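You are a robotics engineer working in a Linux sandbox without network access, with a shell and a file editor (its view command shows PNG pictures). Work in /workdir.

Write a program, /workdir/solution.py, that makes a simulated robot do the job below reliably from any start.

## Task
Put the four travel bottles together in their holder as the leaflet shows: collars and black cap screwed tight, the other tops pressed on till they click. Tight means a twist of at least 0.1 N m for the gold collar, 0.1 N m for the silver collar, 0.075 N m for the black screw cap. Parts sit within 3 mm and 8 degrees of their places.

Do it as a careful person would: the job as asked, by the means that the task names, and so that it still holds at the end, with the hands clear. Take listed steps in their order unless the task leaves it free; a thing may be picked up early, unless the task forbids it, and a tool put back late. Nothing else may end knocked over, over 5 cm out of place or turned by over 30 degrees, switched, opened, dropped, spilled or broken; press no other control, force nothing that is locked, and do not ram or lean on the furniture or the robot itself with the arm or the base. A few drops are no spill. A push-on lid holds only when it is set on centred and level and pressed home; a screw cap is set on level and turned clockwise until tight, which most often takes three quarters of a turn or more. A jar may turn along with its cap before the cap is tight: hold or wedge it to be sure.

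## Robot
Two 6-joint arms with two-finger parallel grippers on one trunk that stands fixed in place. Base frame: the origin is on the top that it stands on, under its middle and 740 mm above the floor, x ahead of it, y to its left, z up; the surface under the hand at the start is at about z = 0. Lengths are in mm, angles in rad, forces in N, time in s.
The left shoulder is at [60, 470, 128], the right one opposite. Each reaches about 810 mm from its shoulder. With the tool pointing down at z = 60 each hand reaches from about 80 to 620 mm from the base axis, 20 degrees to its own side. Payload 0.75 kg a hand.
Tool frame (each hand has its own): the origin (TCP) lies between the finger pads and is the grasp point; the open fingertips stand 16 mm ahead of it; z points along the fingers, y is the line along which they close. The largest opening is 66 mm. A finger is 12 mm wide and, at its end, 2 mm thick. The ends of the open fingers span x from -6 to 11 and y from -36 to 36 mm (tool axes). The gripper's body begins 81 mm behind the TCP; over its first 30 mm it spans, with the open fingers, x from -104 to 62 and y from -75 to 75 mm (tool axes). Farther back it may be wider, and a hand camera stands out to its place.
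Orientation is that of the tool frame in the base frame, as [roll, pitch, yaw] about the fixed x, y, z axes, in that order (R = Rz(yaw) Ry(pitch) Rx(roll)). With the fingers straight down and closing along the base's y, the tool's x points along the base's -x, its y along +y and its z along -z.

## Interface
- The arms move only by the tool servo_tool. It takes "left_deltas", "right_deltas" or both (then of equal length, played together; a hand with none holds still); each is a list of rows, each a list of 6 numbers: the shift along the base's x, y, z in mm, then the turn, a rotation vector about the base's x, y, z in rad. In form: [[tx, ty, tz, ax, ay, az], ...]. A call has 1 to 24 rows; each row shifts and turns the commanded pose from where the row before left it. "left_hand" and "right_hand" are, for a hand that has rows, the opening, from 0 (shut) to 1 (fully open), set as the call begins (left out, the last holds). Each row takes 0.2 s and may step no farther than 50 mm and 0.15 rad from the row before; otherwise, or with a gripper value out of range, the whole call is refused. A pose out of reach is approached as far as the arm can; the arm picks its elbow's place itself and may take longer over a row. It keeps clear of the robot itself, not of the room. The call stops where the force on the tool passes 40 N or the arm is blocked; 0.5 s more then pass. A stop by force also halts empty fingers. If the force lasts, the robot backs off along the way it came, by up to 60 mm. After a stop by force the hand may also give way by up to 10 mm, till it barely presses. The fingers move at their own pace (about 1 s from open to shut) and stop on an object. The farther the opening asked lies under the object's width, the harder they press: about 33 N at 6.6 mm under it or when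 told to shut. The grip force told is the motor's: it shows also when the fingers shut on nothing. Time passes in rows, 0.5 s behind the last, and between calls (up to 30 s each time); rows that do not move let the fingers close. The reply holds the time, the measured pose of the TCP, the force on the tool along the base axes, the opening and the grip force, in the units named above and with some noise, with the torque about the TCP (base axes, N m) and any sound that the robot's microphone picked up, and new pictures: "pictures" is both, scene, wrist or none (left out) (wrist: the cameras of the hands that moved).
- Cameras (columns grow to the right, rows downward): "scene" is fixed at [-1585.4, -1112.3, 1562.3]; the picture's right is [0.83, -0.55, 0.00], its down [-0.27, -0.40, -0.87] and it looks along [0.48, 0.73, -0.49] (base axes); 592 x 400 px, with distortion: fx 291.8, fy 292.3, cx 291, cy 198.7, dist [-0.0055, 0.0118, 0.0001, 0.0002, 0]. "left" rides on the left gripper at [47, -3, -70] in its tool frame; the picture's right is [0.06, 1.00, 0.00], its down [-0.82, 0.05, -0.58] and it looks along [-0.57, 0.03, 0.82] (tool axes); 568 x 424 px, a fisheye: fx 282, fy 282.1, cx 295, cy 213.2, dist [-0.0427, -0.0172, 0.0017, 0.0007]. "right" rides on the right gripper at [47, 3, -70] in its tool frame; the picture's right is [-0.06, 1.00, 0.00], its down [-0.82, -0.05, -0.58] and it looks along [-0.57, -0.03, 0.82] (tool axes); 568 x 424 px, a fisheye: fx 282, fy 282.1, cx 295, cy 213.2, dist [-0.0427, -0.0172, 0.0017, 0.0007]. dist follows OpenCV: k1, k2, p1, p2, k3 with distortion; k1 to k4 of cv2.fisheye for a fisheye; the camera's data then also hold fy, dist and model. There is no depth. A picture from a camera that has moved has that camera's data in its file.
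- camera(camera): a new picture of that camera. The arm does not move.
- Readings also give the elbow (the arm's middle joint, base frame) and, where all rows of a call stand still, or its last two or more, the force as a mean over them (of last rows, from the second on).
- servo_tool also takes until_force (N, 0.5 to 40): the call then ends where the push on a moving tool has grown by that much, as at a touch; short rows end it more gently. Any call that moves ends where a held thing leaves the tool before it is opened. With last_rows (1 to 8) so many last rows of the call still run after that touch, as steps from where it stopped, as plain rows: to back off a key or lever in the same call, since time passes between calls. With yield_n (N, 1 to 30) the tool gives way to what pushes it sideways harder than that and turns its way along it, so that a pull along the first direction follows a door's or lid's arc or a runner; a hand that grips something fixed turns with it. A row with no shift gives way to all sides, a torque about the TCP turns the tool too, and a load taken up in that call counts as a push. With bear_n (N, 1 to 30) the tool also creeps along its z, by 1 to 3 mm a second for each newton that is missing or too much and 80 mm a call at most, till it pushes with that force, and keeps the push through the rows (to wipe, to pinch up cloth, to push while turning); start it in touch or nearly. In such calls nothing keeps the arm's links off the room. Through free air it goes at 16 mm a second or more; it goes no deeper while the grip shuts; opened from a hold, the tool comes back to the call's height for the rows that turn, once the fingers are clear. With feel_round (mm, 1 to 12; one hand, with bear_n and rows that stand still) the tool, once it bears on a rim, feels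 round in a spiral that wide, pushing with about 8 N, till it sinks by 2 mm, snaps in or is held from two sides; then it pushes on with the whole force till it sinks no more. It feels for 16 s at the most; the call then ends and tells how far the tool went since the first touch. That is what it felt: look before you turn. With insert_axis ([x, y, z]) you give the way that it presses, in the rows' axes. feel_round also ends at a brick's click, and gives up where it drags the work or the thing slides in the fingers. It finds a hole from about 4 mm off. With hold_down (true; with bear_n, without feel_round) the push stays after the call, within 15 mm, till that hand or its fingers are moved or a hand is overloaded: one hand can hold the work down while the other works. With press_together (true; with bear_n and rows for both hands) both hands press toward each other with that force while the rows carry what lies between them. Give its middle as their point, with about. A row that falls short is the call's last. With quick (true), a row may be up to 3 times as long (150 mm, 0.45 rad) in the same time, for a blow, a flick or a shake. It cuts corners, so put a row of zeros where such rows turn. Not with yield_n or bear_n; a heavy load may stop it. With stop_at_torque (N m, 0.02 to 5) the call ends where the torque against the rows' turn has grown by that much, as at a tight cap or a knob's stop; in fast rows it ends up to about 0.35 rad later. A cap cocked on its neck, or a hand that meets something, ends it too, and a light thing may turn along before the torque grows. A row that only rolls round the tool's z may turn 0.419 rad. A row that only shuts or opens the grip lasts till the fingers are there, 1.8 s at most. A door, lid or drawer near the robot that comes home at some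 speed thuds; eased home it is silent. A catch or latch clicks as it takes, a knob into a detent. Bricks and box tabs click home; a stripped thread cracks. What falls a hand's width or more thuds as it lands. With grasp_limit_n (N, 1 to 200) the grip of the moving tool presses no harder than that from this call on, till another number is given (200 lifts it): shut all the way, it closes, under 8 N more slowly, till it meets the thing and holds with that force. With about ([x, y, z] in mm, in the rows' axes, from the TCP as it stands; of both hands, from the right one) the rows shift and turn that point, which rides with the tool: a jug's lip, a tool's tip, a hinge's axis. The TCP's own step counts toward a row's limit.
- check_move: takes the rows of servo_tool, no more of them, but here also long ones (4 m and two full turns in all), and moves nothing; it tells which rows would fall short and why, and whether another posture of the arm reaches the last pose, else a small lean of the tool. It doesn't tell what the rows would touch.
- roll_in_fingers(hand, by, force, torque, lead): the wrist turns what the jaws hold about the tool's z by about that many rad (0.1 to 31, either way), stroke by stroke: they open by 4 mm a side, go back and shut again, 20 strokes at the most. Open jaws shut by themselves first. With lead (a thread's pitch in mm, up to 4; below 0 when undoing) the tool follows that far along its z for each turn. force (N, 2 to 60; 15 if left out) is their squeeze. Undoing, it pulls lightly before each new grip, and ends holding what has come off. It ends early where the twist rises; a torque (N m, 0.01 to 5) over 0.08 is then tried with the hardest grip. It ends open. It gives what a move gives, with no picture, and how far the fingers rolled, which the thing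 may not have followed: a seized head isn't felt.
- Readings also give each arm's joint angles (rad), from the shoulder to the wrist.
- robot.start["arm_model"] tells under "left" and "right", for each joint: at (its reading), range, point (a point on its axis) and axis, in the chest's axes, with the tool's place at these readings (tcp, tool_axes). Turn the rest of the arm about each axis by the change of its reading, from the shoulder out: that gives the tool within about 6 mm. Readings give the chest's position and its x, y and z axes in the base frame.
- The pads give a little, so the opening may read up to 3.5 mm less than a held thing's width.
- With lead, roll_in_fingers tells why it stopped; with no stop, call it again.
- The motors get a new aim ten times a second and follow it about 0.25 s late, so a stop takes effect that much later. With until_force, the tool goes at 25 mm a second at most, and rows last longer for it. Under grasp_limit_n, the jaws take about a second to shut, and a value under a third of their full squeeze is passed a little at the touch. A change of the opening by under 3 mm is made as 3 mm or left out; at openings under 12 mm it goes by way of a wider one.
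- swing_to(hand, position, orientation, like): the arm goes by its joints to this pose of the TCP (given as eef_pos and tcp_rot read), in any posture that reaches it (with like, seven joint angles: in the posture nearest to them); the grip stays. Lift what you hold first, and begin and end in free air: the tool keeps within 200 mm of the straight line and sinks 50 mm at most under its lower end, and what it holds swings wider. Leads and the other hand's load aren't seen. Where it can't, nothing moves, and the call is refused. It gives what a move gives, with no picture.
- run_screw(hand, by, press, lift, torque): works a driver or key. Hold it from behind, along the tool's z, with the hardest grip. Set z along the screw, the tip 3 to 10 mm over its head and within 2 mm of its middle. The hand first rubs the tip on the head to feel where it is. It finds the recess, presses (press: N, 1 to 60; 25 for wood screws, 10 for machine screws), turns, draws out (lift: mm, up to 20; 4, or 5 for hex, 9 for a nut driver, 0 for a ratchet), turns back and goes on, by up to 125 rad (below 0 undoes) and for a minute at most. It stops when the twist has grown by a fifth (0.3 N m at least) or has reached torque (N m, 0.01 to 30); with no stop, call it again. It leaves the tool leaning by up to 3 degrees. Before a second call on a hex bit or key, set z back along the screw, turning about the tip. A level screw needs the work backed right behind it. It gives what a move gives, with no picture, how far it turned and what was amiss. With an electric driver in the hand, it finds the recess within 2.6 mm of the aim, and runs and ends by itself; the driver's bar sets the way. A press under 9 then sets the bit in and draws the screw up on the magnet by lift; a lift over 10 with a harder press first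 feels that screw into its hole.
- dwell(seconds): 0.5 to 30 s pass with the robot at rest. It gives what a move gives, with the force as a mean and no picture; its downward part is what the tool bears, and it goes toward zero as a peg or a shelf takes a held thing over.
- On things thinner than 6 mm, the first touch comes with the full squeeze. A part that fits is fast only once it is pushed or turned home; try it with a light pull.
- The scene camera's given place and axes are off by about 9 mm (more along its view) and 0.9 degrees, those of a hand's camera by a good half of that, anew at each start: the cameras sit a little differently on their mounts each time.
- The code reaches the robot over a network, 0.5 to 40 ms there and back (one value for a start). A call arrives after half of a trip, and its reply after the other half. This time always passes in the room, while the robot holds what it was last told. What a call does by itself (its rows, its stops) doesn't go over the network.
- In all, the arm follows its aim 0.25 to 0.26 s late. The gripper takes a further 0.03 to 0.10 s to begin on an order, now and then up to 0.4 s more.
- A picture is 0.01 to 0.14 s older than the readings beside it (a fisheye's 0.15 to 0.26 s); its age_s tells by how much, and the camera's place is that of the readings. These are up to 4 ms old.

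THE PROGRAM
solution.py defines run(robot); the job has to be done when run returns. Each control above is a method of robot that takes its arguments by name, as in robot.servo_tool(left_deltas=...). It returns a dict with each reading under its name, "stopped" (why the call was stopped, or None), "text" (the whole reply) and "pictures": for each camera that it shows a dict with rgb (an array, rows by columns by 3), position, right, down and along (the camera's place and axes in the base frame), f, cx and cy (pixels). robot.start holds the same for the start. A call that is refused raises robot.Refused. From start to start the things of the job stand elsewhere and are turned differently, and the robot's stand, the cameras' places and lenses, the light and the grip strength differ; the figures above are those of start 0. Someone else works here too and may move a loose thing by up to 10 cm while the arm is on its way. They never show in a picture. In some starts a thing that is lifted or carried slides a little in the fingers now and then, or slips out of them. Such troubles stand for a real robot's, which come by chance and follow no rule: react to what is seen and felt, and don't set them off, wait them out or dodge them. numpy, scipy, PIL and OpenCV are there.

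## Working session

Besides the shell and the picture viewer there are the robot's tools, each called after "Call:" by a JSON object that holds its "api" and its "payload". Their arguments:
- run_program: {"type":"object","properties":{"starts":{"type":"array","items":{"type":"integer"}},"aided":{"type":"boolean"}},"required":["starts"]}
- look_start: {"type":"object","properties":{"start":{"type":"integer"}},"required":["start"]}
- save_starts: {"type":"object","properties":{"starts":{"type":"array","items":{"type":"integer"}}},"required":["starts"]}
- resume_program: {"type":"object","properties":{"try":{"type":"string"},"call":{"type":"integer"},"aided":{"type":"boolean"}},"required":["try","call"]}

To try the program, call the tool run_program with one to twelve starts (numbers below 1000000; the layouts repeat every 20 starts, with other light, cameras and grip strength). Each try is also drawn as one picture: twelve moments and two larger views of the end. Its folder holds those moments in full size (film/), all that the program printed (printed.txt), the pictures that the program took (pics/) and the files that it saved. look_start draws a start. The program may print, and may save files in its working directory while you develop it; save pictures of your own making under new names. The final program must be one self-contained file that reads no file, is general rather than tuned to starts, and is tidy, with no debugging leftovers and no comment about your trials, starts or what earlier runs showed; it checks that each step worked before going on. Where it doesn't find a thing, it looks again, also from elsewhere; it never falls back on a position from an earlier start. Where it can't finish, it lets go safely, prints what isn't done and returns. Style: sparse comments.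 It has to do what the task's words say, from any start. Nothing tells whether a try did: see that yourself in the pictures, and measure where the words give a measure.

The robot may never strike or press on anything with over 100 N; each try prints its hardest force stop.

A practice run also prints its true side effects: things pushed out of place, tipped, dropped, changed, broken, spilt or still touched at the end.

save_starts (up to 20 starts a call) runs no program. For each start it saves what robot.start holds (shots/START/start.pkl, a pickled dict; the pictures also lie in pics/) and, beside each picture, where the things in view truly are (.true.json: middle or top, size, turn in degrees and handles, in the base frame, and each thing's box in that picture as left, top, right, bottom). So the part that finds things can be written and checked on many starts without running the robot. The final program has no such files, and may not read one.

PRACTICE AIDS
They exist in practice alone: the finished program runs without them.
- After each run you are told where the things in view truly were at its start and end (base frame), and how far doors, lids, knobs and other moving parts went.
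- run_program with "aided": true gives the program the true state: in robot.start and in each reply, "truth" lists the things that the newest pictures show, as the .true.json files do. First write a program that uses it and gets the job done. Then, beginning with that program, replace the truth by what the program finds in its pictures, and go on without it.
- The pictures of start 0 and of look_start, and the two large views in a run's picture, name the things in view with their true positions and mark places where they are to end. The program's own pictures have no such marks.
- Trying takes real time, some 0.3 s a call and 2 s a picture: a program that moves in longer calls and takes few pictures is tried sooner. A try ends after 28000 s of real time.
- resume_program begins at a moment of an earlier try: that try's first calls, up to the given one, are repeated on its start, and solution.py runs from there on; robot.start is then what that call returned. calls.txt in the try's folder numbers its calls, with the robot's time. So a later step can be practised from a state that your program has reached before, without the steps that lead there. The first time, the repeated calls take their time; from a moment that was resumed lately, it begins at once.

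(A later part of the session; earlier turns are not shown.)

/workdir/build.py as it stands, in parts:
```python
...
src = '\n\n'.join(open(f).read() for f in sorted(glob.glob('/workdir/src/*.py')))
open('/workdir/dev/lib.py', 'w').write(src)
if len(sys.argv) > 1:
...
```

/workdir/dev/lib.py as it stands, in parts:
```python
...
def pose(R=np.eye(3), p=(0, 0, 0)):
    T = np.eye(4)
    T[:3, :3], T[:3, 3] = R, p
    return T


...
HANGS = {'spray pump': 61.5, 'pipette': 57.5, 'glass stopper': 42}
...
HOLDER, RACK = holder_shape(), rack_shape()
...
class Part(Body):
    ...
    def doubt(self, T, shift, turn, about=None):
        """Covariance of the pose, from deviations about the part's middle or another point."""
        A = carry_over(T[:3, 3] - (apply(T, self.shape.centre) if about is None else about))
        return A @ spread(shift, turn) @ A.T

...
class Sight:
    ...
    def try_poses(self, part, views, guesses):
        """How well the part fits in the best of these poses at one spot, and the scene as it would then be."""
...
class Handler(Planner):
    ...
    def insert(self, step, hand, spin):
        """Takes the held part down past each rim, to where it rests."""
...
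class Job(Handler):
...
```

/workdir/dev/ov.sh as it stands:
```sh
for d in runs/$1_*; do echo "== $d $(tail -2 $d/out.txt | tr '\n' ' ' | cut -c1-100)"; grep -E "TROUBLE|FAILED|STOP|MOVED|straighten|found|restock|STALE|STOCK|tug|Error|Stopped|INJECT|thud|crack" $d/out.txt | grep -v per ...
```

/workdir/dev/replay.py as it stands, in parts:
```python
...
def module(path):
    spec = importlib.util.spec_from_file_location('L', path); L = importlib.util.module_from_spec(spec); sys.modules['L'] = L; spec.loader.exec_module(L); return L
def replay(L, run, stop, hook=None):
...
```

Call:
{"api": "run_program", "payload": {"starts": [220,221,222,224,225,228,229,231,233,234,235,237], "aided": true}}

```text
start 220: the program ran to its end; ended at 894 s after 527 calls; force stops 0; side effects: none; picture: runs/035_start220/film.png
truly, at the start (base frame, mm): spray bottle middle [425.0, -16.0, 37.0], turned 166.0 degrees; dropper bottle middle [235.0, 13.0, 34.0], turned 124.0 degrees; roller bottle middle [357.0, -87.0, 37.0], turned -92.0 degrees; dabber bottle middle [369.0, 64.0, 27.0], turned -19.0 degrees; spray pump middle [350.0, -303.0, 51.0], turned -90.0 degrees; pipette middle [350.0, -348.0, 49.0], turned -90.0 degrees; gold collar middle [553.0, -352.0, 7.0], turned 139.0 degrees; spray head middle [127.0, -56.0, 7.0], turned -122.0 degrees; blue cap middle [403.0, -427.0, 17.0], turned 68.0 degrees; silver collar middle [383.0, 147.0, 7.0], turned -143.0 degrees; red bulb middle [427.0, -186.0, 9.0], turned -10.0 degrees; roller ball middle [455.0, -284.0, 7.0], turned -92.0 degrees; black screw cap middle [347.0, -191.0, 11.0], turned -135.0 degrees; glass stopper middle [350.0, -438.0, 64.0], turned -90.0 degrees; bottle leaflet middle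 [599.0, -80.0, 133.0], turned -90.0 degrees
truly, at the end (base frame, mm): spray bottle middle [290.0, 10.0, 45.0], turned 180.0 degrees; dropper bottle middle [290.0, -55.0, 42.0], turned 90.0 degrees; roller bottle middle [290.0, -113.0, 45.0], turned -91.0 degrees; dabber bottle middle [290.0, -170.0, 35.0], turned 0.0 degrees; spray pump middle [291.0, 10.0, 63.0], turned -76.0 degrees; pipette middle [290.0, -56.0, 55.0], turned -98.0 degrees; gold collar middle [290.0, 10.0, 80.0], turned -136.0 degrees; blue cap middle [290.0, 10.0, 98.0], turned 130.0 degrees; silver collar middle [290.0, -55.0, 74.0], turned -4.0 degrees; red bulb middle [290.0, -56.0, 98.0], turned 163.0 degrees; black screw cap middle [290.0, -113.0, 87.0], turned 17.0 degrees; glass stopper middle [290.0, -170.0, 56.0], turned -30.0 degrees

start 221: the program ran to its end; ended at 1014 s after 587 calls; force stops 0; side effects: none; picture: runs/035_start221/film.png
truly, at the start (base frame, mm): spray bottle middle [237.0, 236.0, 37.0], turned 9.0 degrees; dropper bottle middle [324.0, 422.0, 34.0], turned 172.0 degrees; roller bottle middle [450.0, 288.0, 37.0], turned -4.0 degrees; dabber bottle middle [144.0, -2.0, 27.0], turned 150.0 degrees; spray pump middle [350.0, -153.0, 51.0], turned -90.0 degrees; pipette middle [350.0, -198.0, 49.0], turned -90.0 degrees; gold collar middle [129.0, 94.0, 7.0], turned -98.0 degrees; blue cap middle [359.0, 56.0, 17.0], turned -77.0 degrees; silver collar middle [436.0, -53.0, 7.0], turned -11.0 degrees; red bulb middle [295.0, 356.0, 9.0], turned 115.0 degrees; roller ball middle [259.0, -166.0, 7.0], turned 84.0 degrees; black screw cap middle [125.0, -336.0, 11.0], turned -167.0 degrees; glass stopper middle [350.0,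 -288.0, 64.0], turned -90.0 degrees; bottle leaflet middle [603.0, -15.0, 133.0], turned -89.0 degrees; perfume box middle [670.0, -340.0, 63.0], turned -89.0 degrees
truly, at the end (base frame, mm): spray bottle middle [290.0, 160.0, 45.0], turned 0.0 degrees; dropper bottle middle [291.0, 94.0, 42.0], turned 90.0 degrees; roller bottle middle [290.0, 37.0, 45.0], turned 0.0 degrees; dabber bottle middle [290.0, -20.0, 35.0], turned 180.0 degrees; blue cap middle [290.0, 160.0, 98.0], turned -169.0 degrees; silver collar middle [291.0, 94.0, 74.0], turned 134.0 degrees; red bulb middle [290.0, 94.0, 98.0], turned -147.0 degrees; black screw cap middle [290.0, 37.0, 87.0], turned -13.0 degrees; glass stopper middle [290.0, -20.0, 56.0], turned -74.0 degrees

start 222: the program ran to its end; ended at 954 s after 556 calls; force stops 0; side effects: none; picture: runs/035_start222/film.png
truly, at the start (base frame, mm): spray bottle middle [124.0, 193.0, 37.0], turned 160.0 degrees; dropper bottle middle [123.0, -6.0, 34.0], turned 22.0 degrees; roller bottle middle [375.0, 295.0, 37.0], turned 6.0 degrees; dabber bottle middle [279.0, 296.0, 27.0], turned 120.0 degrees; spray pump middle [300.0, -203.0, 51.0], turned -90.0 degrees; pipette middle [300.0, -248.0, 49.0], turned -90.0 degrees; gold collar middle [227.0, -419.0, 7.0], turned 127.0 degrees; spray head middle [265.0, -333.0, 7.0], turned -33.0 degrees; blue cap middle [176.0, -305.0, 17.0], turned -57.0 degrees; silver collar middle [373.0, 25.0, 7.0], turned 80.0 degrees; red bulb middle [368.0, 104.0, 9.0], turned -15.0 degrees; roller ball middle [173.0, -77.0, 7.0], turned -85.0 degrees; black screw cap middle [403.0, -162.0, 11.0], turned -134.0 degrees; glass stopper middle [300.0, -338.0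, 64.0], turned -90.0 degrees; bottle leaflet middle [540.0, 95.0, 133.0], turned -93.0 degrees; perfume box middle [620.0, -390.0, 63.0], turned -89.0 degrees
truly, at the end (base frame, mm): spray bottle middle [240.0, 110.0, 45.0], turned -180.0 degrees; dropper bottle middle [240.0, 45.0, 42.0], turned -1.0 degrees; dabber bottle middle [241.0, -71.0, 35.0], turned 90.0 degrees; blue cap middle [240.0, 110.0, 98.0], turned -180.0 degrees; silver collar middle [240.0, 45.0, 74.0], turned -123.0 degrees; perfume box middle [620.0, -468.0, 63.0], turned -92.0 degrees; perfume box middle [620.0, -546.0, 55.0], turned -88.0 degrees; perfume box middle [620.0, -390.0, 63.0], turned -89.0 degrees

start 224: the program ran to its end; ended at 920 s after 533 calls; force stops 0; side effects: none; picture: runs/035_start224/film.png
truly, at the start (base frame, mm): spray bottle middle [427.0, 373.0, 37.0], turned 100.0 degrees; dropper bottle middle [392.0, 34.0, 34.0], turned 173.0 degrees; roller bottle middle [237.0, 369.0, 37.0], turned -156.0 degrees; dabber bottle middle [244.0, 248.0, 27.0], turned 168.0 degrees; spray pump middle [350.0, -153.0, 51.0], turned -90.0 degrees; pipette middle [350.0, -198.0, 49.0], turned -90.0 degrees; gold collar middle [169.0, 28.0, 7.0], turned 47.0 degrees; spray head middle [528.0, -217.0, 7.0], turned 150.0 degrees; blue cap middle [450.0, -90.0, 17.0], turned -35.0 degrees; silver collar middle [340.0, -42.0, 7.0], turned 28.0 degrees; red bulb middle [409.0, 452.0, 9.0], turned -78.0 degrees; roller ball middle [217.0, -39.0, 7.0], turned 52.0 degrees; black screw cap middle [276.0, -333.0, 11.0], turned -73.0 degrees; glass stopper middle [350.0, -288.0, 64.0], turned -90.0 degrees; bottle leaflet middle [599.0, 70.0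, 133.0], turned -90.0 degrees
truly, at the end (base frame, mm): spray bottle middle [290.0, 160.0, 45.0], turned 91.0 degrees; dropper bottle middle [290.0, 95.0, 42.0], turned -180.0 degrees; roller bottle middle [290.0, 37.0, 45.0], turned 179.0 degrees; dabber bottle middle [290.0, -20.0, 35.0], turned -180.0 degrees; blue cap middle [290.0, 160.0, 98.0], turned 13.0 degrees; silver collar middle [290.0, 95.0, 74.0], turned 85.0 degrees; red bulb middle [290.0, 95.0, 98.0], turned 17.0 degrees; black screw cap middle [290.0, 37.0, 87.0], turned 148.0 degrees; glass stopper middle [290.0, -20.0, 56.0], turned -76.0 degrees

start 225: the program ran to its end; ended at 966 s after 563 calls; force stops 0; side effects: none; picture: runs/035_start225/film.png
truly, at the start (base frame, mm): spray bottle middle [395.0, 60.0, 37.0], turned -126.0 degrees; dropper bottle middle [187.0, 201.0, 34.0], turned 22.0 degrees; roller bottle middle [149.0, 330.0, 37.0], turned 144.0 degrees; dabber bottle middle [193.0, 26.0, 27.0], turned -110.0 degrees; spray pump middle [350.0, -253.0, 51.0], turned -90.0 degrees; pipette middle [350.0, -298.0, 49.0], turned -90.0 degrees; gold collar middle [170.0, -27.0, 7.0], turned 89.0 degrees; spray head middle [177.0, -143.0, 7.0], turned -149.0 degrees; blue cap middle [369.0, -156.0, 17.0], turned 167.0 degrees; silver collar middle [306.0, 243.0, 7.0], turned -10.0 degrees; red bulb middle [247.0, 181.0, 9.0], turned -49.0 degrees; roller ball middle [247.0, -352.0, 7.0], turned -45.0 degrees; glass stopper middle [350.0, -388.0, 64.0], turned -90.0 degrees; bottle leaflet middle [573.0, -69.0, 133.0], turned -87.0 degrees
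truly, at the end (base frame, mm): spray bottle middle [290.0, 60.0, 45.0], turned -180.0 degrees; dropper bottle middle [290.0, -5.0, 42.0], turned 0.0 degrees; roller bottle middle [290.0, -63.0, 45.0], turned 89.0 degrees; dabber bottle middle [290.0, -120.0, 35.0], turned -90.0 degrees; blue cap middle [290.0, 60.0, 98.0], turned 162.0 degrees; silver collar middle [290.0, -5.0, 74.0], turned 153.0 degrees; red bulb middle [291.0, -5.0, 98.0], turned 58.0 degrees; black screw cap middle [290.0, -63.0, 87.0], turned 131.0 degrees; glass stopper middle [290.0, -120.0, 56.0], turned -75.0 degrees

start 228: the program ran to its end; ended at 528 s after 173 calls; force stops 0; side effects: none; picture: runs/035_start228/film.png
truly, at the start (base frame, mm): spray bottle middle [199.0, 188.0, 37.0], turned -68.0 degrees; dropper bottle middle [181.0, 358.0, 34.0], turned -105.0 degrees; roller bottle middle [237.0, 64.0, 37.0], turned -87.0 degrees; dabber bottle middle [376.0, 214.0, 27.0], turned 151.0 degrees; spray pump middle [350.0, -253.0, 51.0], turned -90.0 degrees; pipette middle [350.0, -298.0, 49.0], turned -90.0 degrees; gold collar middle [355.0, 44.0, 7.0], turned 55.0 degrees; spray head middle [220.0, -126.0, 7.0], turned -124.0 degrees; blue cap middle [259.0, -253.0, 17.0], turned 12.0 degrees; silver collar middle [421.0, 311.0, 7.0], turned 65.0 degrees; red bulb middle [317.0, 166.0, 9.0], turned 34.0 degrees; roller ball middle [222.0, -102.0, 7.0], turned 180.0 degrees; black screw cap middle [183.0, -405.0, 11.0], turned 60.0 degrees; glass stopper middle [350.0, -388.0, 64.0], turned -90.0 degrees; bottle leaflet middle [523.0, -36.0, 133.0], turned -91.0 degrees
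truly, at the end (base frame, mm): spray bottle middle [290.0, 60.0, 45.0], turned -89.0 degrees; dropper bottle middle [290.0, -5.0, 42.0], turned -90.0 degrees; roller bottle middle [290.0, -64.0, 45.0], turned -91.0 degrees; dabber bottle middle [290.0, -120.0, 35.0], turned 179.0 degrees; spray pump middle [350.0, -253.0, 51.0], turned -90.0 degrees; pipette middle [351.0, -297.0, 49.0], turned -99.0 degrees; gold collar middle [355.0, 44.0, 7.0], turned 55.0 degrees; spray head middle [220.0, -126.0, 7.0], turned -124.0 degrees; blue cap middle [259.0, -253.0, 17.0], turned 12.0 degrees; silver collar middle [421.0, 311.0, 7.0], turned 65.0 degrees; red bulb middle [317.0, 166.0, 9.0], turned 34.0 degrees; roller ball middle [222.0, -102.0, 7.0], turned 180.0 degrees; black screw cap middle [183.0, -405.0, 11.0], turned 60.0 degrees; glass stopper middle [350.0, -388.0, 64.0], turned -90.0 degrees

start 229: the program ran to its end; ended at 911 s after 537 calls; force stops 0; side effects: none; picture: runs/035_start229/film.png
truly, at the start (base frame, mm): spray bottle middle [264.0, 329.0, 37.0], turned -110.0 degrees; dropper bottle middle [364.0, 298.0, 34.0], turned -175.0 degrees; roller bottle middle [413.0, 318.0, 37.0], turned 10.0 degrees; dabber bottle middle [342.0, 232.0, 27.0], turned -107.0 degrees; spray pump middle [350.0, -153.0, 51.0], turned -90.0 degrees; pipette middle [350.0, -198.0, 49.0], turned -90.0 degrees; blue cap middle [369.0, 51.0, 17.0], turned -127.0 degrees; silver collar middle [419.0, 130.0, 7.0], turned -37.0 degrees; red bulb middle [212.0, 227.0, 9.0], turned 33.0 degrees; roller ball middle [441.0, 23.0, 7.0], turned -140.0 degrees; black screw cap middle [277.0, -231.0, 11.0], turned -104.0 degrees; glass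 stopper middle [350.0, -288.0, 64.0], turned -90.0 degrees; bottle leaflet middle [580.0, 50.0, 133.0], turned -94.0 degrees; perfume box middle [670.0, -340.0, 63.0], turned -89.0 degrees
truly, at the end (base frame, mm): spray bottle middle [290.0, 159.0, 45.0], turned -90.0 degrees; dropper bottle middle [290.0, 94.0, 42.0], turned 180.0 degrees; roller bottle middle [290.0, 37.0, 45.0], turned -1.0 degrees; dabber bottle middle [290.0, -20.0, 35.0], turned -90.0 degrees; blue cap middle [290.0, 159.0, 98.0], turned 16.0 degrees; silver collar middle [290.0, 94.0, 74.0], turned 126.0 degrees; black screw cap middle [290.0, 37.0, 87.0], turned 136.0 degrees; glass stopper middle [290.0, -20.0, 56.0], turned -61.0 degrees

start 231: the program ran to its end; ended at 1026 s after 582 calls; force stops 0; side effects: none; picture: runs/035_start231/film.png
truly, at the start (base frame, mm): spray bottle middle [231.0, 231.0, 37.0], turned 109.0 degrees; roller bottle middle [472.0, 44.0, 37.0], turned 58.0 degrees; dabber bottle middle [325.0, 447.0, 27.0], turned 22.0 degrees; spray pump middle [350.0, -203.0, 51.0], turned -90.0 degrees; pipette middle [350.0, -248.0, 49.0], turned -90.0 degrees; gold collar middle [186.0, -67.0, 7.0], turned 95.0 degrees; spray head middle [299.0, -326.0, 7.0], turned -137.0 degrees; blue cap middle [421.0, -102.0, 17.0], turned -173.0 degrees; silver collar middle [342.0, -38.0, 7.0], turned 165.0 degrees; red bulb middle [342.0, 45.0, 9.0], turned 143.0 degrees; roller ball middle [458.0, -197.0, 7.0], turned -122.0 degrees; black screw cap middle [172.0, -261.0, 11.0], turned -123.0 degrees; glass stopper middle [350.0, -338.0, 64.0], turned -90.0 degrees; bottle leaflet middle [602.0, 22.0, 133.0], turned -91.0 degrees
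truly, at the end (base frame, mm): spray bottle middle [290.0, 110.0, 45.0], turned 90.0 degrees; dropper bottle middle [290.0, 45.0, 42.0], turned -90.0 degrees; roller bottle middle [290.0, -13.0, 45.0], turned -2.0 degrees; dabber bottle middle [290.0, -70.0, 35.0], turned 0.0 degrees; blue cap middle [290.0, 110.0, 98.0], turned 20.0 degrees; silver collar middle [290.0, 45.0, 74.0], turned -152.0 degrees; red bulb middle [289.0, 45.0, 98.0], turned -22.0 degrees; black screw cap middle [290.0, -13.0, 87.0], turned 127.0 degrees; glass stopper middle [290.0, -70.0, 56.0], turned -45.0 degrees

start 233: the program ran to its end; ended at 925 s after 538 calls; force stops 0; side effects: none; picture: runs/035_start233/film.png
truly, at the start (base frame, mm): spray bottle middle [376.0, 277.0, 37.0], turned 96.0 degrees; dropper bottle middle [434.0, 254.0, 34.0], turned 47.0 degrees; roller bottle middle [99.0, 130.0, 37.0], turned 81.0 degrees; dabber bottle middle [319.0, 218.0, 27.0], turned -146.0 degrees; spray pump middle [350.0, -203.0, 51.0], turned -90.0 degrees; pipette middle [350.0, -248.0, 49.0], turned -90.0 degrees; gold collar middle [476.0, -310.0, 7.0], turned -95.0 degrees; spray head middle [226.0, -337.0, 7.0], turned 128.0 degrees; blue cap middle [104.0, 7.0, 17.0], turned 113.0 degrees; silver collar middle [352.0, 31.0, 7.0], turned 141.0 degrees; red bulb middle [159.0, 31.0, 9.0], turned 84.0 degrees; roller ball middle [399.0, -94.0, 7.0], turned -92.0 degrees; black screw cap middle [361.0, -40.0, 11.0], turned 120.0 degrees; glass stopper middle [350.0, -338.0, 64.0], turned -90.0 degrees; bottle leaflet middle [563.0, 3.0, 133.0], turned -92.0 degrees
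truly, at the end (base frame, mm): spray bottle middle [291.0, 110.0, 45.0], turned 90.0 degrees; dropper bottle middle [290.0, 45.0, 42.0], turned 0.0 degrees; roller bottle middle [290.0, -13.0, 45.0], turned 89.0 degrees; dabber bottle middle [289.0, -70.0, 35.0], turned 180.0 degrees; blue cap middle [291.0, 110.0, 98.0], turned -150.0 degrees; black screw cap middle [290.0, -13.0, 87.0], turned -48.0 degrees; glass stopper middle [289.0, -70.0, 56.0], turned -15.0 degrees

start 234: the program ran to its end; ended at 954 s after 548 calls; force stops 0; side effects: none; picture: runs/035_start234/film.png
truly, at the start (base frame, mm): spray bottle middle [267.0, 322.0, 37.0], turned -32.0 degrees; dropper bottle middle [208.0, 148.0, 34.0], turned 59.0 degrees; roller bottle middle [396.0, -71.0, 37.0], turned 175.0 degrees; dabber bottle middle [352.0, 63.0, 27.0], turned -130.0 degrees; spray pump middle [350.0, -253.0, 51.0], turned -90.0 degrees; pipette middle [350.0, -298.0, 49.0], turned -90.0 degrees; gold collar middle [255.0, -439.0, 7.0], turned 122.0 degrees; spray head middle [354.0, -69.0, 7.0], turned 146.0 degrees; blue cap middle [297.0, -291.0, 17.0], turned -118.0 degrees; silver collar middle [312.0, 201.0, 7.0], turned -179.0 degrees; red bulb middle [358.0, 305.0, 9.0], turned -157.0 degrees; roller ball middle [163.0, -169.0, 7.0], turned -148.0 degrees; black screw cap middle [201.0, -94.0, 11.0], turned 76.0 degrees; glass stopper middle [350.0, -388.0, 64.0], turned -90.0 degrees; bottle leaflet middle [599.0, -30.0, 133.0], turned -90.0 degrees
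truly, at the end (base frame, mm): spray bottle middle [291.0, 60.0, 45.0], turned -90.0 degrees; dropper bottle middle [290.0, -5.0, 42.0], turned 90.0 degrees; roller bottle middle [290.0, -63.0, 45.0], turned 179.0 degrees; dabber bottle middle [290.0, -121.0, 35.0], turned -90.0 degrees; blue cap middle [291.0, 60.0, 98.0], turned -118.0 degrees; silver collar middle [290.0, -5.0, 74.0], turned -58.0 degrees; black screw cap middle [290.0, -63.0, 87.0], turned -12.0 degrees; glass stopper middle [290.0, -121.0, 56.0], turned -44.0 degrees

start 235: the program ran to its end; ended at 966 s after 563 calls; force stops 0; side effects: none; picture: runs/035_start235/film.png
truly, at the start (base frame, mm): spray bottle middle [208.0, 336.0, 37.0], turned 169.0 degrees; dropper bottle middle [143.0, 102.0, 34.0], turned 129.0 degrees; roller bottle middle [297.0, 348.0, 37.0], turned 114.0 degrees; dabber bottle middle [190.0, 25.0, 27.0], turned 79.0 degrees; spray pump middle [350.0, -253.0, 51.0], turned -90.0 degrees; pipette middle [350.0, -298.0, 49.0], turned -90.0 degrees; gold collar middle [120.0, -282.0, 7.0], turned 158.0 degrees; spray head middle [363.0, -149.0, 7.0], turned -117.0 degrees; blue cap middle [313.0, -504.0, 17.0], turned -49.0 degrees; silver collar middle [339.0, -56.0, 7.0], turned -131.0 degrees; red bulb middle [418.0, 125.0, 9.0], turned -34.0 degrees; roller ball middle [439.0, -92.0, 7.0], turned -123.0 degrees; black screw cap middle [524.0, -367.0, 11.0], turned 43.0 degrees; glass stopper middle [350.0, -388.0, 64.0], turned -90.0 degrees; bottle leaflet middle [589.0, -81.0, 133.0], turned -91.0 degrees; perfume box middle [670.0, -440.0, 63.0], turned -89.0 degrees
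truly, at the end (base frame, mm): spray bottle middle [291.0, 60.0, 45.0], turned 180.0 degrees; dropper bottle middle [290.0, -5.0, 42.0], turned 180.0 degrees; roller bottle middle [290.0, -63.0, 45.0], turned 89.0 degrees; dabber bottle middle [290.0, -121.0, 35.0], turned 90.0 degrees; blue cap middle [291.0, 60.0, 98.0], turned -180.0 degrees; silver collar middle [290.0, -5.0, 74.0], turned -93.0 degrees; black screw cap middle [290.0, -63.0, 87.0], turned 15.0 degrees; glass stopper middle [290.0, -121.0, 56.0], turned -45.0 degrees

start 237: the program ran to its end; ended at 936 s after 549 calls; force stops 0; side effects: none; picture: runs/035_start237/film.png
truly, at the start (base frame, mm): spray bottle middle [379.0, 246.0, 37.0], turned -92.0 degrees; dropper bottle middle [195.0, 217.0, 34.0], turned 75.0 degrees; roller bottle middle [326.0, 194.0, 37.0], turned -64.0 degrees; dabber bottle middle [218.0, 301.0, 27.0], turned -123.0 degrees; pipette middle [300.0, -197.0, 49.0], turned -90.0 degrees; gold collar middle [332.0, -67.0, 7.0], turned 40.0 degrees; spray head middle [425.0, -97.0, 7.0], turned 172.0 degrees; blue cap middle [83.0, -66.0, 17.0], turned -142.0 degrees; silver collar middle [157.0, 347.0, 7.0], turned -176.0 degrees; red bulb middle [352.0, 13.0, 9.0], turned -141.0 degrees; roller ball middle [205.0, -81.0, 7.0], turned -2.0 degrees; black screw cap middle [192.0, 18.0, 11.0], turned 92.0 degrees; glass stopper middle [300.0, -287.0, 64.0], turned -90.0 degrees; perfume box middle [620.0, -418.0, 63.0], turned -92.0 degrees; perfume box middle [620.0, -496.0, 55.0], turned -88.0 degrees; perfume box middle [620.0, -340.0, 63.0], turned -89.0 degrees
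truly, at the end (base frame, mm): spray bottle middle [239.0, 160.0, 45.0], turned -90.0 degrees; dropper bottle middle [240.0, 95.0, 42.0], turned 89.0 degrees; roller bottle middle [240.0, 37.0, 45.0], turned -91.0 degrees; dabber bottle middle [239.0, -20.0, 35.0], turned -180.0 degrees; blue cap middle [239.0, 160.0, 98.0], turned 0.0 degrees; silver collar middle [240.0, 95.0, 74.0], turned 40.0 degrees; glass stopper middle [239.0, -20.0, 56.0], turned -60.0 degrees; perfume box middle [620.0, -496.0, 55.0], turned -88.0 degrees; perfume box middle [620.0, -418.0, 63.0], turned -92.0 degrees; perfume box middle [620.0, -340.0, 63.0], turned -89.0 degrees
```

```bash
cd /workdir; bash dev/ov.sh 035 20; cut -c1-200 runs/035_start228/out.txt | tail -60
```

```text
== runs/035_start220 [526 890s] ALL DONE cpu 46.77001442 
== runs/035_start221 [586 1010s] ALL DONE cpu 54.445864215 
== runs/035_start222 [555 950s] ALL DONE cpu 54.458082796 
== runs/035_start224 [532 916s] ALL DONE cpu 41.855526336 
== runs/035_start225 [562 962s] ALL DONE cpu 46.271528597 
[28] found gold collar 0.76 [174 -28 z-0 tilt0] (170 -27 z0 yaw89 tilt0)
 MOVED 521 blue cap [369.0, -156.0, 17.0] [449.0, -116.0, 17.0] 167.0 -179.0 90
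 MOVED 522 blue cap [449.0, -116.0, 17.0] [460.0, -116.0, 17.0] -179.0 -179.0 90
[522] TROUBLE Lost('not where it was') F[2 1 4] op 66.0 0N
[524] found blue cap 0.84 [464 -116 z17 tilt90] (460 -116 z-6 yaw-179 tilt90)
 MOVED 535 blue cap [457.0, -116.0, 17.0] [462.0, -115.0, 17.0] -179.0 -179.0 90
== runs/035_start228 Stopped (missed). Not in place: spray pump, pipette, roller ball, glass stopper, gold collar, silver
[26] BAD STOCK spray pump (350 -253 z8 yaw-90 tilt0)
[26] BAD STOCK pipette (350 -298 z12 yaw-90 tilt0)
[87] TROUBLE Lost('not where it was') F[ 3 -1 4] op 30.0 0N
[95] found spray pump 0.70 [342 -299 z7 tilt1] (350 -253 z8 yaw-90 tilt0)
[97] TROUBLE Lost('not where it was') F[0 1 4] op 20.5 0N
[101] found spray pump 0.72 [342 -299 z8 tilt2] (350 -253 z8 yaw-90 tilt0)
[104] TROUBLE Lost('not where it was') F[0 1 3] op 30.8 0N
[109] found spray pump 0.76 [342 -299 z8 tilt2] (350 -253 z8 yaw-90 tilt0)
[111] TROUBLE Lost('not where it was') F[1 3 3] op 26.6 0N
[115] found spray pump 0.70 [341 -299 z8 tilt2] (350 -253 z8 yaw-90 tilt0)
[117] TROUBLE Lost('not where it was') F[2 0 4] op 30.8 0N
[120] found spray pump 0.74 [342 -299 z8 tilt2] (350 -253 z8 yaw-90 tilt0)
[123] TROUBLE Lost('not where it was') F[1 2 4] op 30.8 0N
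[127] found spray pump 0.71 [341 -298 z8 tilt2] (350 -253 z8 yaw-90 tilt0)
[129] TROUBLE Lost('not where it was') F[0 2 5] op 20.1 0N
[132] found spray pump 0.72 [341 -299 z8 tilt1] (350 -253 z8 yaw-90 tilt0)
[134] TROUBLE Lost('not where it was') F[2 1 4] op 30.0 0N
[163] found spray pump 0.68 [342 -299 z7 tilt1] (350 -253 z8 yaw-90 tilt0)
[171] TROUBLE Trouble('missed') F[-1 -1 -6] op 20.5 0N
[172] FAILED spray pump
== runs/035_start229 [536 908s] ALL DONE cpu 46.444780342 
== runs/035_start231 [581 1022s] ALL DONE cpu 52.946567138 
[465] TROUBLE Lost('not where it was') F[ 6 17 2] op 65.8 0N
[467] found spray head 0.82 [284 113 z104 tilt49] (285 112 z97 yaw-84 tilt49)
[536] red bulb tug True (289 45 z81 yaw-22 tilt0) (290 45 z8 yaw-90 tilt0)
== runs/035_start233 [537 922s] ALL DONE cpu 47.383825683000005 
[506] red bulb tug True (290 45 z81 yaw-147 tilt0) (290 45 z8 yaw0 tilt0)
== runs/035_start234 [547 950s] ALL DONE cpu 54.127331509 
 MOVED 250 silver collar [312.0, 201.0, 7.0] [244.0, 274.0, 7.0] -179.0 -177.0 0
[251] TROUBLE Lost('not where it was') F[1 0 4] op 41.3 0N
[253] found silver collar 0.77 [239 274 z0 tilt0] (244 274 z0 yaw-177 tilt0)
[496] red bulb tug True (290 -4 z81 yaw-159 tilt0) (290 -5 z8 yaw90 tilt0)
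== runs/035_start235 [562 962s] ALL DONE cpu 46.144198177 
 MOVED 120 roller ball [439.0, -92.0, 7.0] [435.0, -89.0, 7.0] -123.0 148.0 90
[487] spray head tug True (290 60 z99 yaw151 tilt1) (291 60 z8 yaw180 tilt0)
[526] red bulb tug True (290 -5 z81 yaw-137 tilt0) (290 -5 z8 yaw180 tilt0)
== runs/035_start237 [548 933s] ALL DONE cpu 52.429222806999995 
[70 169s]   left  [ 0.4  0.  -0. ] (290 -64 z8 yaw-91 tilt0) None
[70 169s] dabber bottle take left 30 [373 212 z-0 tilt0] (376 214 z0 yaw151 tilt0)
[84 199s]   left  [ 0.6 -0.1  0. ] (290 -120 z8 yaw179 tilt0) None
[84 199s] spray pump take right 15 [342 -299 z8 tilt2] (350 -253 z8 yaw-90 tilt0)
[86 207s]     unseen ['spray pump'] ['(350 -253 z8 yaw-90 tilt0)']
[87 208s]     unseen ['spray pump'] ['(350 -253 z8 yaw-90 tilt0)']
[87 208s] TROUBLE Lost('not where it was') F[ 3 -1  4] M[-0.05  0.18  0.02] op 30.0 0N
[95 253s]   found spray pump 0.70 [342 -299 z7 tilt1] (350 -253 z8 yaw-90 tilt0)
[95 253s] spray pump take right 15 [342 -299 z7 tilt1] (350 -253 z8 yaw-90 tilt0)
[97 264s]     unseen ['spray pump'] ['(350 -253 z8 yaw-90 tilt0)']
[97 264s] TROUBLE Lost('not where it was') F[0 1 4] M[-0.13  0.07 -0.05] op 20.5 0N
[101 276s]   found spray pump 0.72 [342 -299 z8 tilt2] (350 -253 z8 yaw-90 tilt0)
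[101 276s] spray pump take right 15 [342 -299 z8 tilt2] (350 -253 z8 yaw-90 tilt0)
[104 288s]     unseen ['spray pump'] ['(350 -253 z8 yaw-90 tilt0)']
[104 288s] TROUBLE Lost('not where it was') F[0 1 3] M[-0.14  0.06 -0.06] op 30.8 0N
[109 303s]   found spray pump 0.76 [342 -299 z8 tilt2] (350 -253 z8 yaw-90 tilt0)
[109 303s] spray pump take right 15 [342 -299 z8 tilt2] (350 -253 z8 yaw-90 tilt0)
[111 314s]     unseen ['spray pump'] ['(350 -253 z8 yaw-90 tilt0)']
[111 314s] TROUBLE Lost('not where it was') F[1 3 3] M[-0.1   0.09 -0.08] op 26.6 0N
[115 327s]   found spray pump 0.70 [341 -299 z8 tilt2] (350 -253 z8 yaw-90 tilt0)
[115 327s] spray pump take right 15 [341 -299 z8 tilt2] (350 -253 z8 yaw-90 tilt0)
[117 335s]     unseen ['spray pump'] ['(350 -253 z8 yaw-90 tilt0)']
[117 335s] TROUBLE Lost('not where it was') F[2 0 4] M[-0.03  0.11  0.07] op 30.8 0N
[120 342s]   found spray pump 0.74 [342 -299 z8 tilt2] (350 -253 z8 yaw-90 tilt0)
[120 342s] spray pump take right 15 [342 -299 z8 tilt2] (350 -253 z8 yaw-90 tilt0)
[122 354s]     unseen ['spray pump'] ['(350 -253 z8 yaw-90 tilt0)']
[123 355s]     unseen ['spray pump'] ['(350 -253 z8 yaw-90 tilt0)']
[123 355s] TROUBLE Lost('not where it was') F[1 2 4] M[-0.02  0.09 -0.2 ] op 30.8 0N
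[127 367s]   found spray pump 0.71 [341 -298 z8 tilt2] (350 -253 z8 yaw-90 tilt0)
[127 367s] spray pump take right 15 [341 -298 z8 tilt2] (350 -253 z8 yaw-90 tilt0)
[128 373s]     unseen ['spray pump'] ['(350 -253 z8 yaw-90 tilt0)']
[129 375s]     unseen ['spray pump'] ['(350 -253 z8 yaw-90 tilt0)']
[129 375s] TROUBLE Lost('not where it was') F[0 2 5] M[-0.06  0.06  0.13] op 20.1 0N
[132 383s]   found spray pump 0.72 [341 -299 z8 tilt1] (350 -253 z8 yaw-90 tilt0)
[132 383s] spray pump take right 15 [341 -299 z8 tilt1] (350 -253 z8 yaw-90 tilt0)
[134 391s]     unseen ['spray pump'] ['(350 -253 z8 yaw-90 tilt0)']
[134 391s] TROUBLE Lost('not where it was') F[2 1 4] M[-0.04  0.14  0.04] op 30.0 0N
[163 484s]   found spray pump 0.68 [342 -299 z7 tilt1] (350 -253 z8 yaw-90 tilt0)
[163 484s] spray pump take right -15 [342 -299 z7 tilt1] (350 -253 z8 yaw-90 tilt0)
[171 524s] TROUBLE Trouble('missed') F[-1 -1 -6] M[ 0.11 -0.1   0.1 ] op 20.5 0N
[172 525s] FAILED spray pump
Traceback (most recent call last):
  File "solution.py", line 2303, in co
    try: return _co(d, st)
                ~~~^^^^^^^
  File "solution.py", line 2257, in g
    r = f(s, *a, **k)
  File "solution.py", line 2145, in carry_out
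    self.fetch(step)
    ~~~~~~~~~~^^^^^^
  File "solution.py", line 2028, in fetch
    return self.take(STEP_OF[other.name], *grasp).rise(lift, free=False)
           ~~~~~~~~~^^^^^^^^^^^^^^^^^^^^^^^^^^^^^
  File "solution.py", line 2257, in g
    r = f(s, *a, **k)
  File "solution.py", line 1797, in take
    raise Lost(part) if part.on is self.base(step) and not self.in_place(step) else Trouble('missed')
<run_path>.Trouble: missed
Stopped (missed). Not in place: spray pump, pipette, roller ball, glass stopper, gold collar, silver collar, black screw cap, spray head, red bulb, blue cap
cpu 127.67439595100001
```

```bash
cd /workdir && head -8 runs/035_start228/out.txt | cut -c1-250; ls -la runs/035_start228; cat dev/replay.py dev/at.py dev/lk.py dev/show.py
```

```text
[26 76s] stock [284. -33.] True 93 76 88 94 92 92 94 94 89 91 88 84 77 89
[26 76s] BAD STOCK spray pump (350 -253 z8 yaw-90 tilt0)
[26 76s] BAD STOCK pipette (350 -298 z12 yaw-90 tilt0)
[26 76s] spray bottle take left 0 [196 186 z0 tilt0] (199 188 z0 yaw-68 tilt0)
[38 107s]   left  [-0.1  0.3 -0. ] (290 60 z8 yaw-89 tilt0) None
[38 107s] dropper bottle take left 0 [179 358 z-0 tilt0] (181 358 z0 yaw-105 tilt0)
[51 133s]   left  [ 0.3 -0.  -0. ] (290 -5 z8 yaw-90 tilt0) None
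[51 133s] roller bottle take right 0 [232 63 z-0 tilt0] (237 64 z0 yaw-87 tilt0)
total 79700
drwxr-xr-x   4 agent agent     4096 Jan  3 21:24 .
drwxr-xr-x 164 agent agent     4096 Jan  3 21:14 ..
-rw-r--r--   1 agent agent 79539644 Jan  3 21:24 calls.pkl
-rw-r--r--   1 agent agent     3836 Jan  1  1970 calls.txt
-rw-r--r--   1 agent agent    21151 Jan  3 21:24 ctl.txt
drwxr-xr-x   2 agent agent     4096 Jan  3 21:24 film
-rw-r--r--   1 agent agent  1650757 Jan  1  1970 film.png
-rw-r--r--   1 agent agent   233286 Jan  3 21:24 looks.pkl
-rw-r--r--   1 agent agent     4564 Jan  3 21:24 out.txt
drwxr-xr-x   2 agent agent    12288 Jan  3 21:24 pics
-rw-r--r--   1 agent agent        0 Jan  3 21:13 printed.txt
-rw-r--r--   1 agent agent   110284 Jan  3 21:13 solution.py
"""replay(run, libfile, stop): runs the job on the recorded replies; returns at call `stop`"""
import sys, pickle, importlib.util, numpy as np
np.set_printoptions(precision=2,suppress=True,linewidth=200)
class Done(BaseException): pass
class Tape:
    Refused = type('Refused', (Exception,), {})
    def __init__(s, run, stop):
        s.f = open(f'/workdir/runs/{run}/calls.pkl', 'rb'); s.start = pickle.load(s.f)[2]; s.n = 0; s.stop = stop; s.off = None
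    def __getattr__(s, name):
        def call(**k):
            if s.n >= s.stop: raise Done
            try: n, kk, r = pickle.load(s.f)
            except EOFError: raise Done
            s.n += 1
            if s.off is None and (n != name or set(k) != set(kk) or any(np.shape(k[x]) != np.shape(kk[x]) or abs(np.array(k[x]) - kk[x]).max() > .05 for x in k if 'deltas' in x)):
                s.off = s.n; print('diverged at', s.n)
            return r
        return call
def module(path):
    spec = importlib.util.spec_from_file_location('L', path); L = importlib.util.module_from_spec(spec); sys.modules['L'] = L; spec.loader.exec_module(L); return L
def replay(L, run, stop, hook=None):
    tape = Tape(run, stop); jobs = []; init = L.Job.__init__
    def keep(s, r): init(s, r); jobs.append(s)
    L.Job.__init__ = keep
    if hook: hook(tape)
    try: L.run(tape)
    except Done: pass
    L.Job.__init__ = init
    return jobs[0]
"""at_step(L, run, k): a Job in the state noted just before step k's first take"""
import sys, re, pickle, glob; sys.path.insert(0,'/workdir/dev')
from replay import *
from sheet import calls
import functools
@functools.lru_cache(2)
def data(run):
    N=[]; f=open(f'/workdir/runs/{run}/looks.pkl','rb')
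    while True:
        try: N.append(pickle.load(f))
        except Exception: break
    return N,calls(run),open(f'/workdir/runs/{run}/out.txt').read()
def at_call(L,run,i,k):
    N,C,t=data(run); job=L.Job(Tape(run,0)); n=[n for n in N if n[0]<=i][-1]; sc=job.scene
    sc.x,sc.seen_from=n[3].copy(),dict(n[4])
    for b,(T,h) in zip(sc.bodies,n[5]): b.T,b.hand=T,h
    job.link.reply=[c[2] for c in C[:i+1] if 'time_s' in c[2]][-1]; job.active=n[1]
    job.room.background=[(L.BACKGROUND,L.pose(p=job.sight.holder.T[:3,3]))]
    for j,st in enumerate(L.STEPS):
        p=job.parts[st.name]; p.on=job.base(st) if j<k else job.sight.rack if st.name in L.HANGS and p.T is not None and p.T[2,2]>.9 else None
    job.due=L.STEPS[k]
    return job
def at_step(L,run,k):
    m=re.search(r'\[(\d+) \d+s\] '+L.STEPS[k].name+' take',data(run)[2])
    if not m: return None
    job=at_call(L,run,int(m.group(1)),k)
    return None if any(p.T is None or p.hand for p in job.parts.values()) else job
def with_views(L,run,lo,hi,k):
    job=at_call(L,run,hi,k); C=data(run)[1]; V=[]; last=job.link.reply
    job.scene.P=pickle.load(open('/tmp/st_031_start106_s4.pkl','rb'))['memo'][1]
    for i in range(lo,hi+1):
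        if 'time_s' in C[i][2]: job.link.reply=C[i][2]
        for h,p in C[i][2].get('pictures',{}).items(): v=job.scene.view(h,p); v.idx=i; V.append(v)
    job.link.reply=last
    return job,V
"""at_look(L, run, call, k): a Job from the noted scene alone (no calls.pkl)"""
import sys, pickle; sys.path.insert(0,'/workdir/dev')
from replay import *
import functools
@functools.lru_cache(4)
def notes(run):
    N=[]; f=open(f'/workdir/runs/{run}/looks.pkl','rb')
    while True:
        try: N.append(pickle.load(f))
        except Exception: return N
class Still:
    class Refused(Exception): pass
    def __init__(s): s.start=dict(pickle.load(open('/workdir/shots/0/start.pkl','rb')))
def at_look(L,run,i,k):
    job=L.Job(Still()); n=[n for n in notes(run) if n[0]<=i][-1]; sc=job.scene
    sc.x,sc.seen_from=n[3].copy(),dict(n[4])
    for b,(T,h) in zip(sc.bodies,n[5]): b.T,b.hand=T,h
    for h in L.HANDS: job.link.reply[h+'_joint angles']=np.insert(n[4][h],2,0)
    job.active=n[1]; job.room.background=[(L.BACKGROUND,L.pose(p=job.sight.holder.T[:3,3]))]
    for j,st in enumerate(L.STEPS):
        p=job.parts[st.name]; p.on=job.base(st) if j<k else job.sight.rack if st.name in L.HANGS and p.T is not None and p.T[2,2]>.9 else None
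    job.due=L.STEPS[k]; job.call=n[0]
    return job
"""show.py run idx,idx,... size cols [names] [pad]: overlays of the noted state"""
import sys; sys.path.insert(0,'/workdir/dev')
from rp import *
ims=[]
for run,ids in zip(sys.argv[1].split('+'),sys.argv[2].split('+')):
    sg,V,tr=load2(run); sc=sg.scene; byi={(v.idx,v.h):v for v in V}; LL=looks(run); B={b.name:b for b in sc.bodies}
    for i in map(int,ids.split(',')):
        L=[L for L in LL if L[0]==i]; v=[v for v in V if v.idx>=i][0]; i=v.idx; L=[L for L in LL if L[0]==i]
        if not L: ims.append(zoom(dict(rgb=v.rgb),(150,90,410,350),int(sys.argv[3])/260,.8,grid=0)); continue
        L=L[-1]; set_state(sc,L); names=(sys.argv[5] if len(sys.argv)>5 and sys.argv[5] else L[2]).split(',')
        ims.append(draw(sc,byi[L[0],L[1]],[B[n] for n in names if n in B],box=int(sys.argv[3]),pad=int(sys.argv[6]) if len(sys.argv)>6 else 25,gamma=.8))
tile(ims,'/tmp/o.png',int(sys.argv[4]))
```

View /workdir/runs/035_start228/film.png

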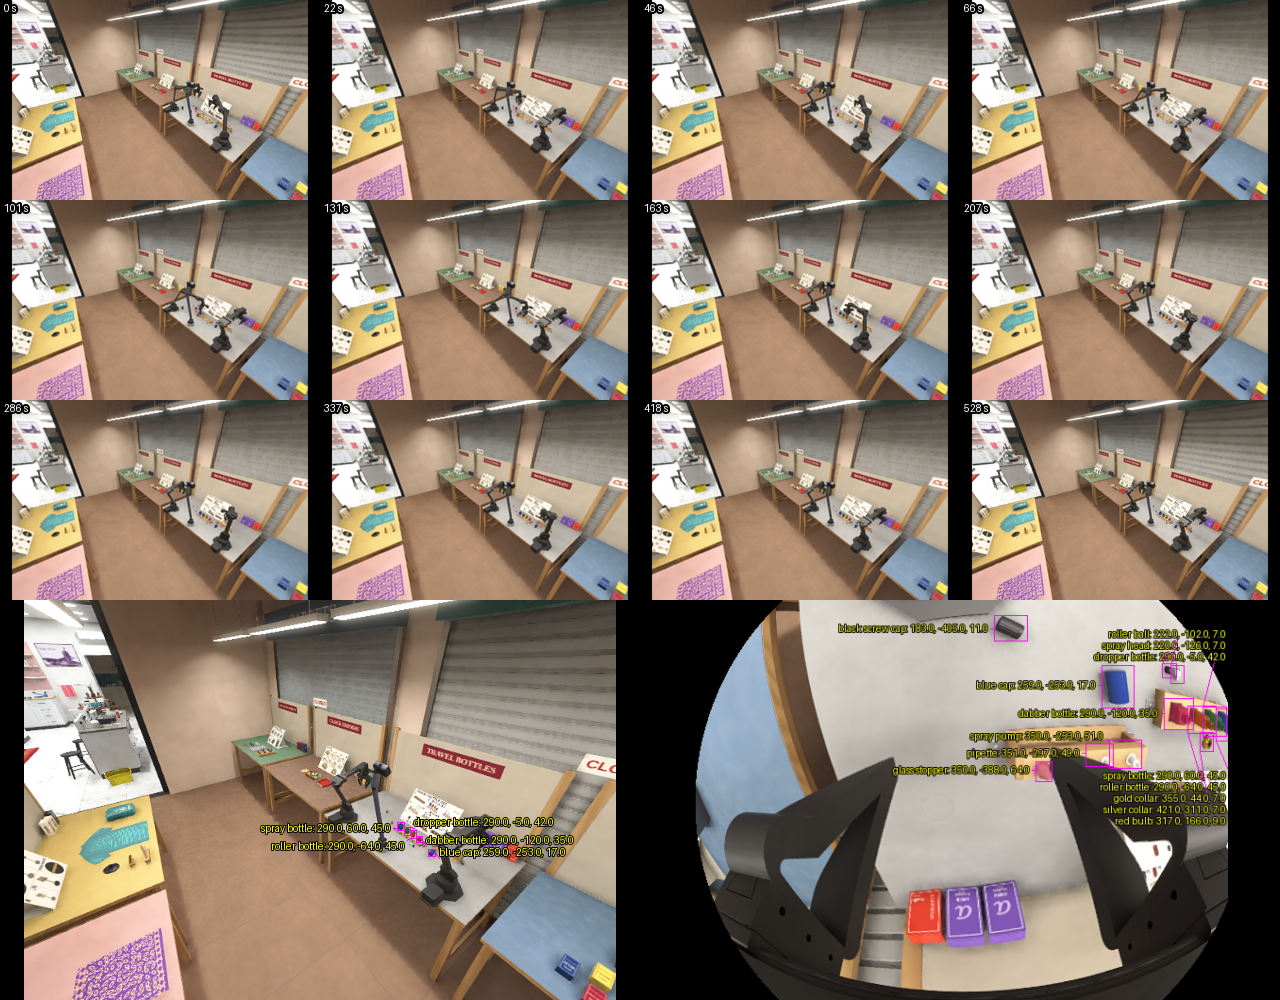

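```bash
cd /workdir && cat > /tmp/holes.py <<'E'
import sys; sys.path.insert(0,'/workdir/dev')
from replay import *
L=module('/workdir/dev/lib.py')
def loc(s, views, disturbed):
    sg=s.sight; out=[]
    for n in L.HANGS:
        p=s.parts[n]; sc=[]
        for y in L.HOLES:
            T=sg.rack.T@L.pose(p=(0,y,L.RACK.high[2]-L.HANGS[n]))
            sc.append(sg.try_poses(p,views,[(T,p.doubt(T,(2,2,.5),(1,1,0)))])[0])
        out.append(np.array(sc))
    print(RUN,*out,sg.rack.T[:2,3]); raise Done
L.Job.locate=loc
for RUN in sys.argv[1:]:
    replay(L,RUN,60)
E
python /tmp/holes.py $(cd runs; for d in 03[45]_*; do [ -f $d/calls.pkl ] && echo $d; done)
```

```text
035_start220 [0.88 0.73 0.01 0.  ] [0.8 0.9 0.  0. ] [0.   0.   0.   0.87] [ 352.22 -363.84]
035_start221 [0.86 0.77 0.   0.  ] [0.73 0.89 0.   0.  ] [0.  0.  0.  0.9] [ 347.72 -223.88]
035_start222 [0.9  0.66 0.01 0.  ] [0.78 0.89 0.   0.  ] [0.   0.   0.   0.92] [ 295.29 -272.96]
035_start224 [0.89 0.67 0.   0.  ] [0.73 0.9  0.   0.  ] [0.   0.   0.   0.89] [ 351.42 -217.59]
035_start225 [0.89 0.7  0.   0.  ] [0.78 0.91 0.   0.  ] [0.   0.   0.   0.87] [ 355.2  -319.26]
035_start228 [0.81 0.8  0.03 0.03] [0.71 0.9  0.09 0.03] [0.   0.   0.   0.87] [ 340.15 -319.81]
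035_start229 [0.89 0.67 0.   0.  ] [0.73 0.89 0.   0.  ] [0.  0.  0.  0.9] [ 346.64 -217.73]
035_start231 [0.9  0.69 0.   0.  ] [0.83 0.9  0.   0.  ] [0.   0.   0.   0.89] [ 348.97 -269.61]
035_start233 [0.9  0.67 0.   0.  ] [0.79 0.9  0.01 0.  ] [0.   0.   0.   0.89] [ 342.64 -266.91]
035_start234 [0.79 0.73 0.   0.  ] [0.76 0.89 0.   0.  ] [0.   0.   0.   0.88] [ 347.77 -318.85]
035_start235 [0.85 0.65 0.   0.01] [0.79 0.9  0.   0.08] [0.  0.  0.  0.9] [ 347.32 -319.78]
035_start237 [0.87 0.69 0.   0.  ] [0.72 0.9  0.   0.  ] [0.  0.  0.  0.9] [ 291.12 -224.31]
```

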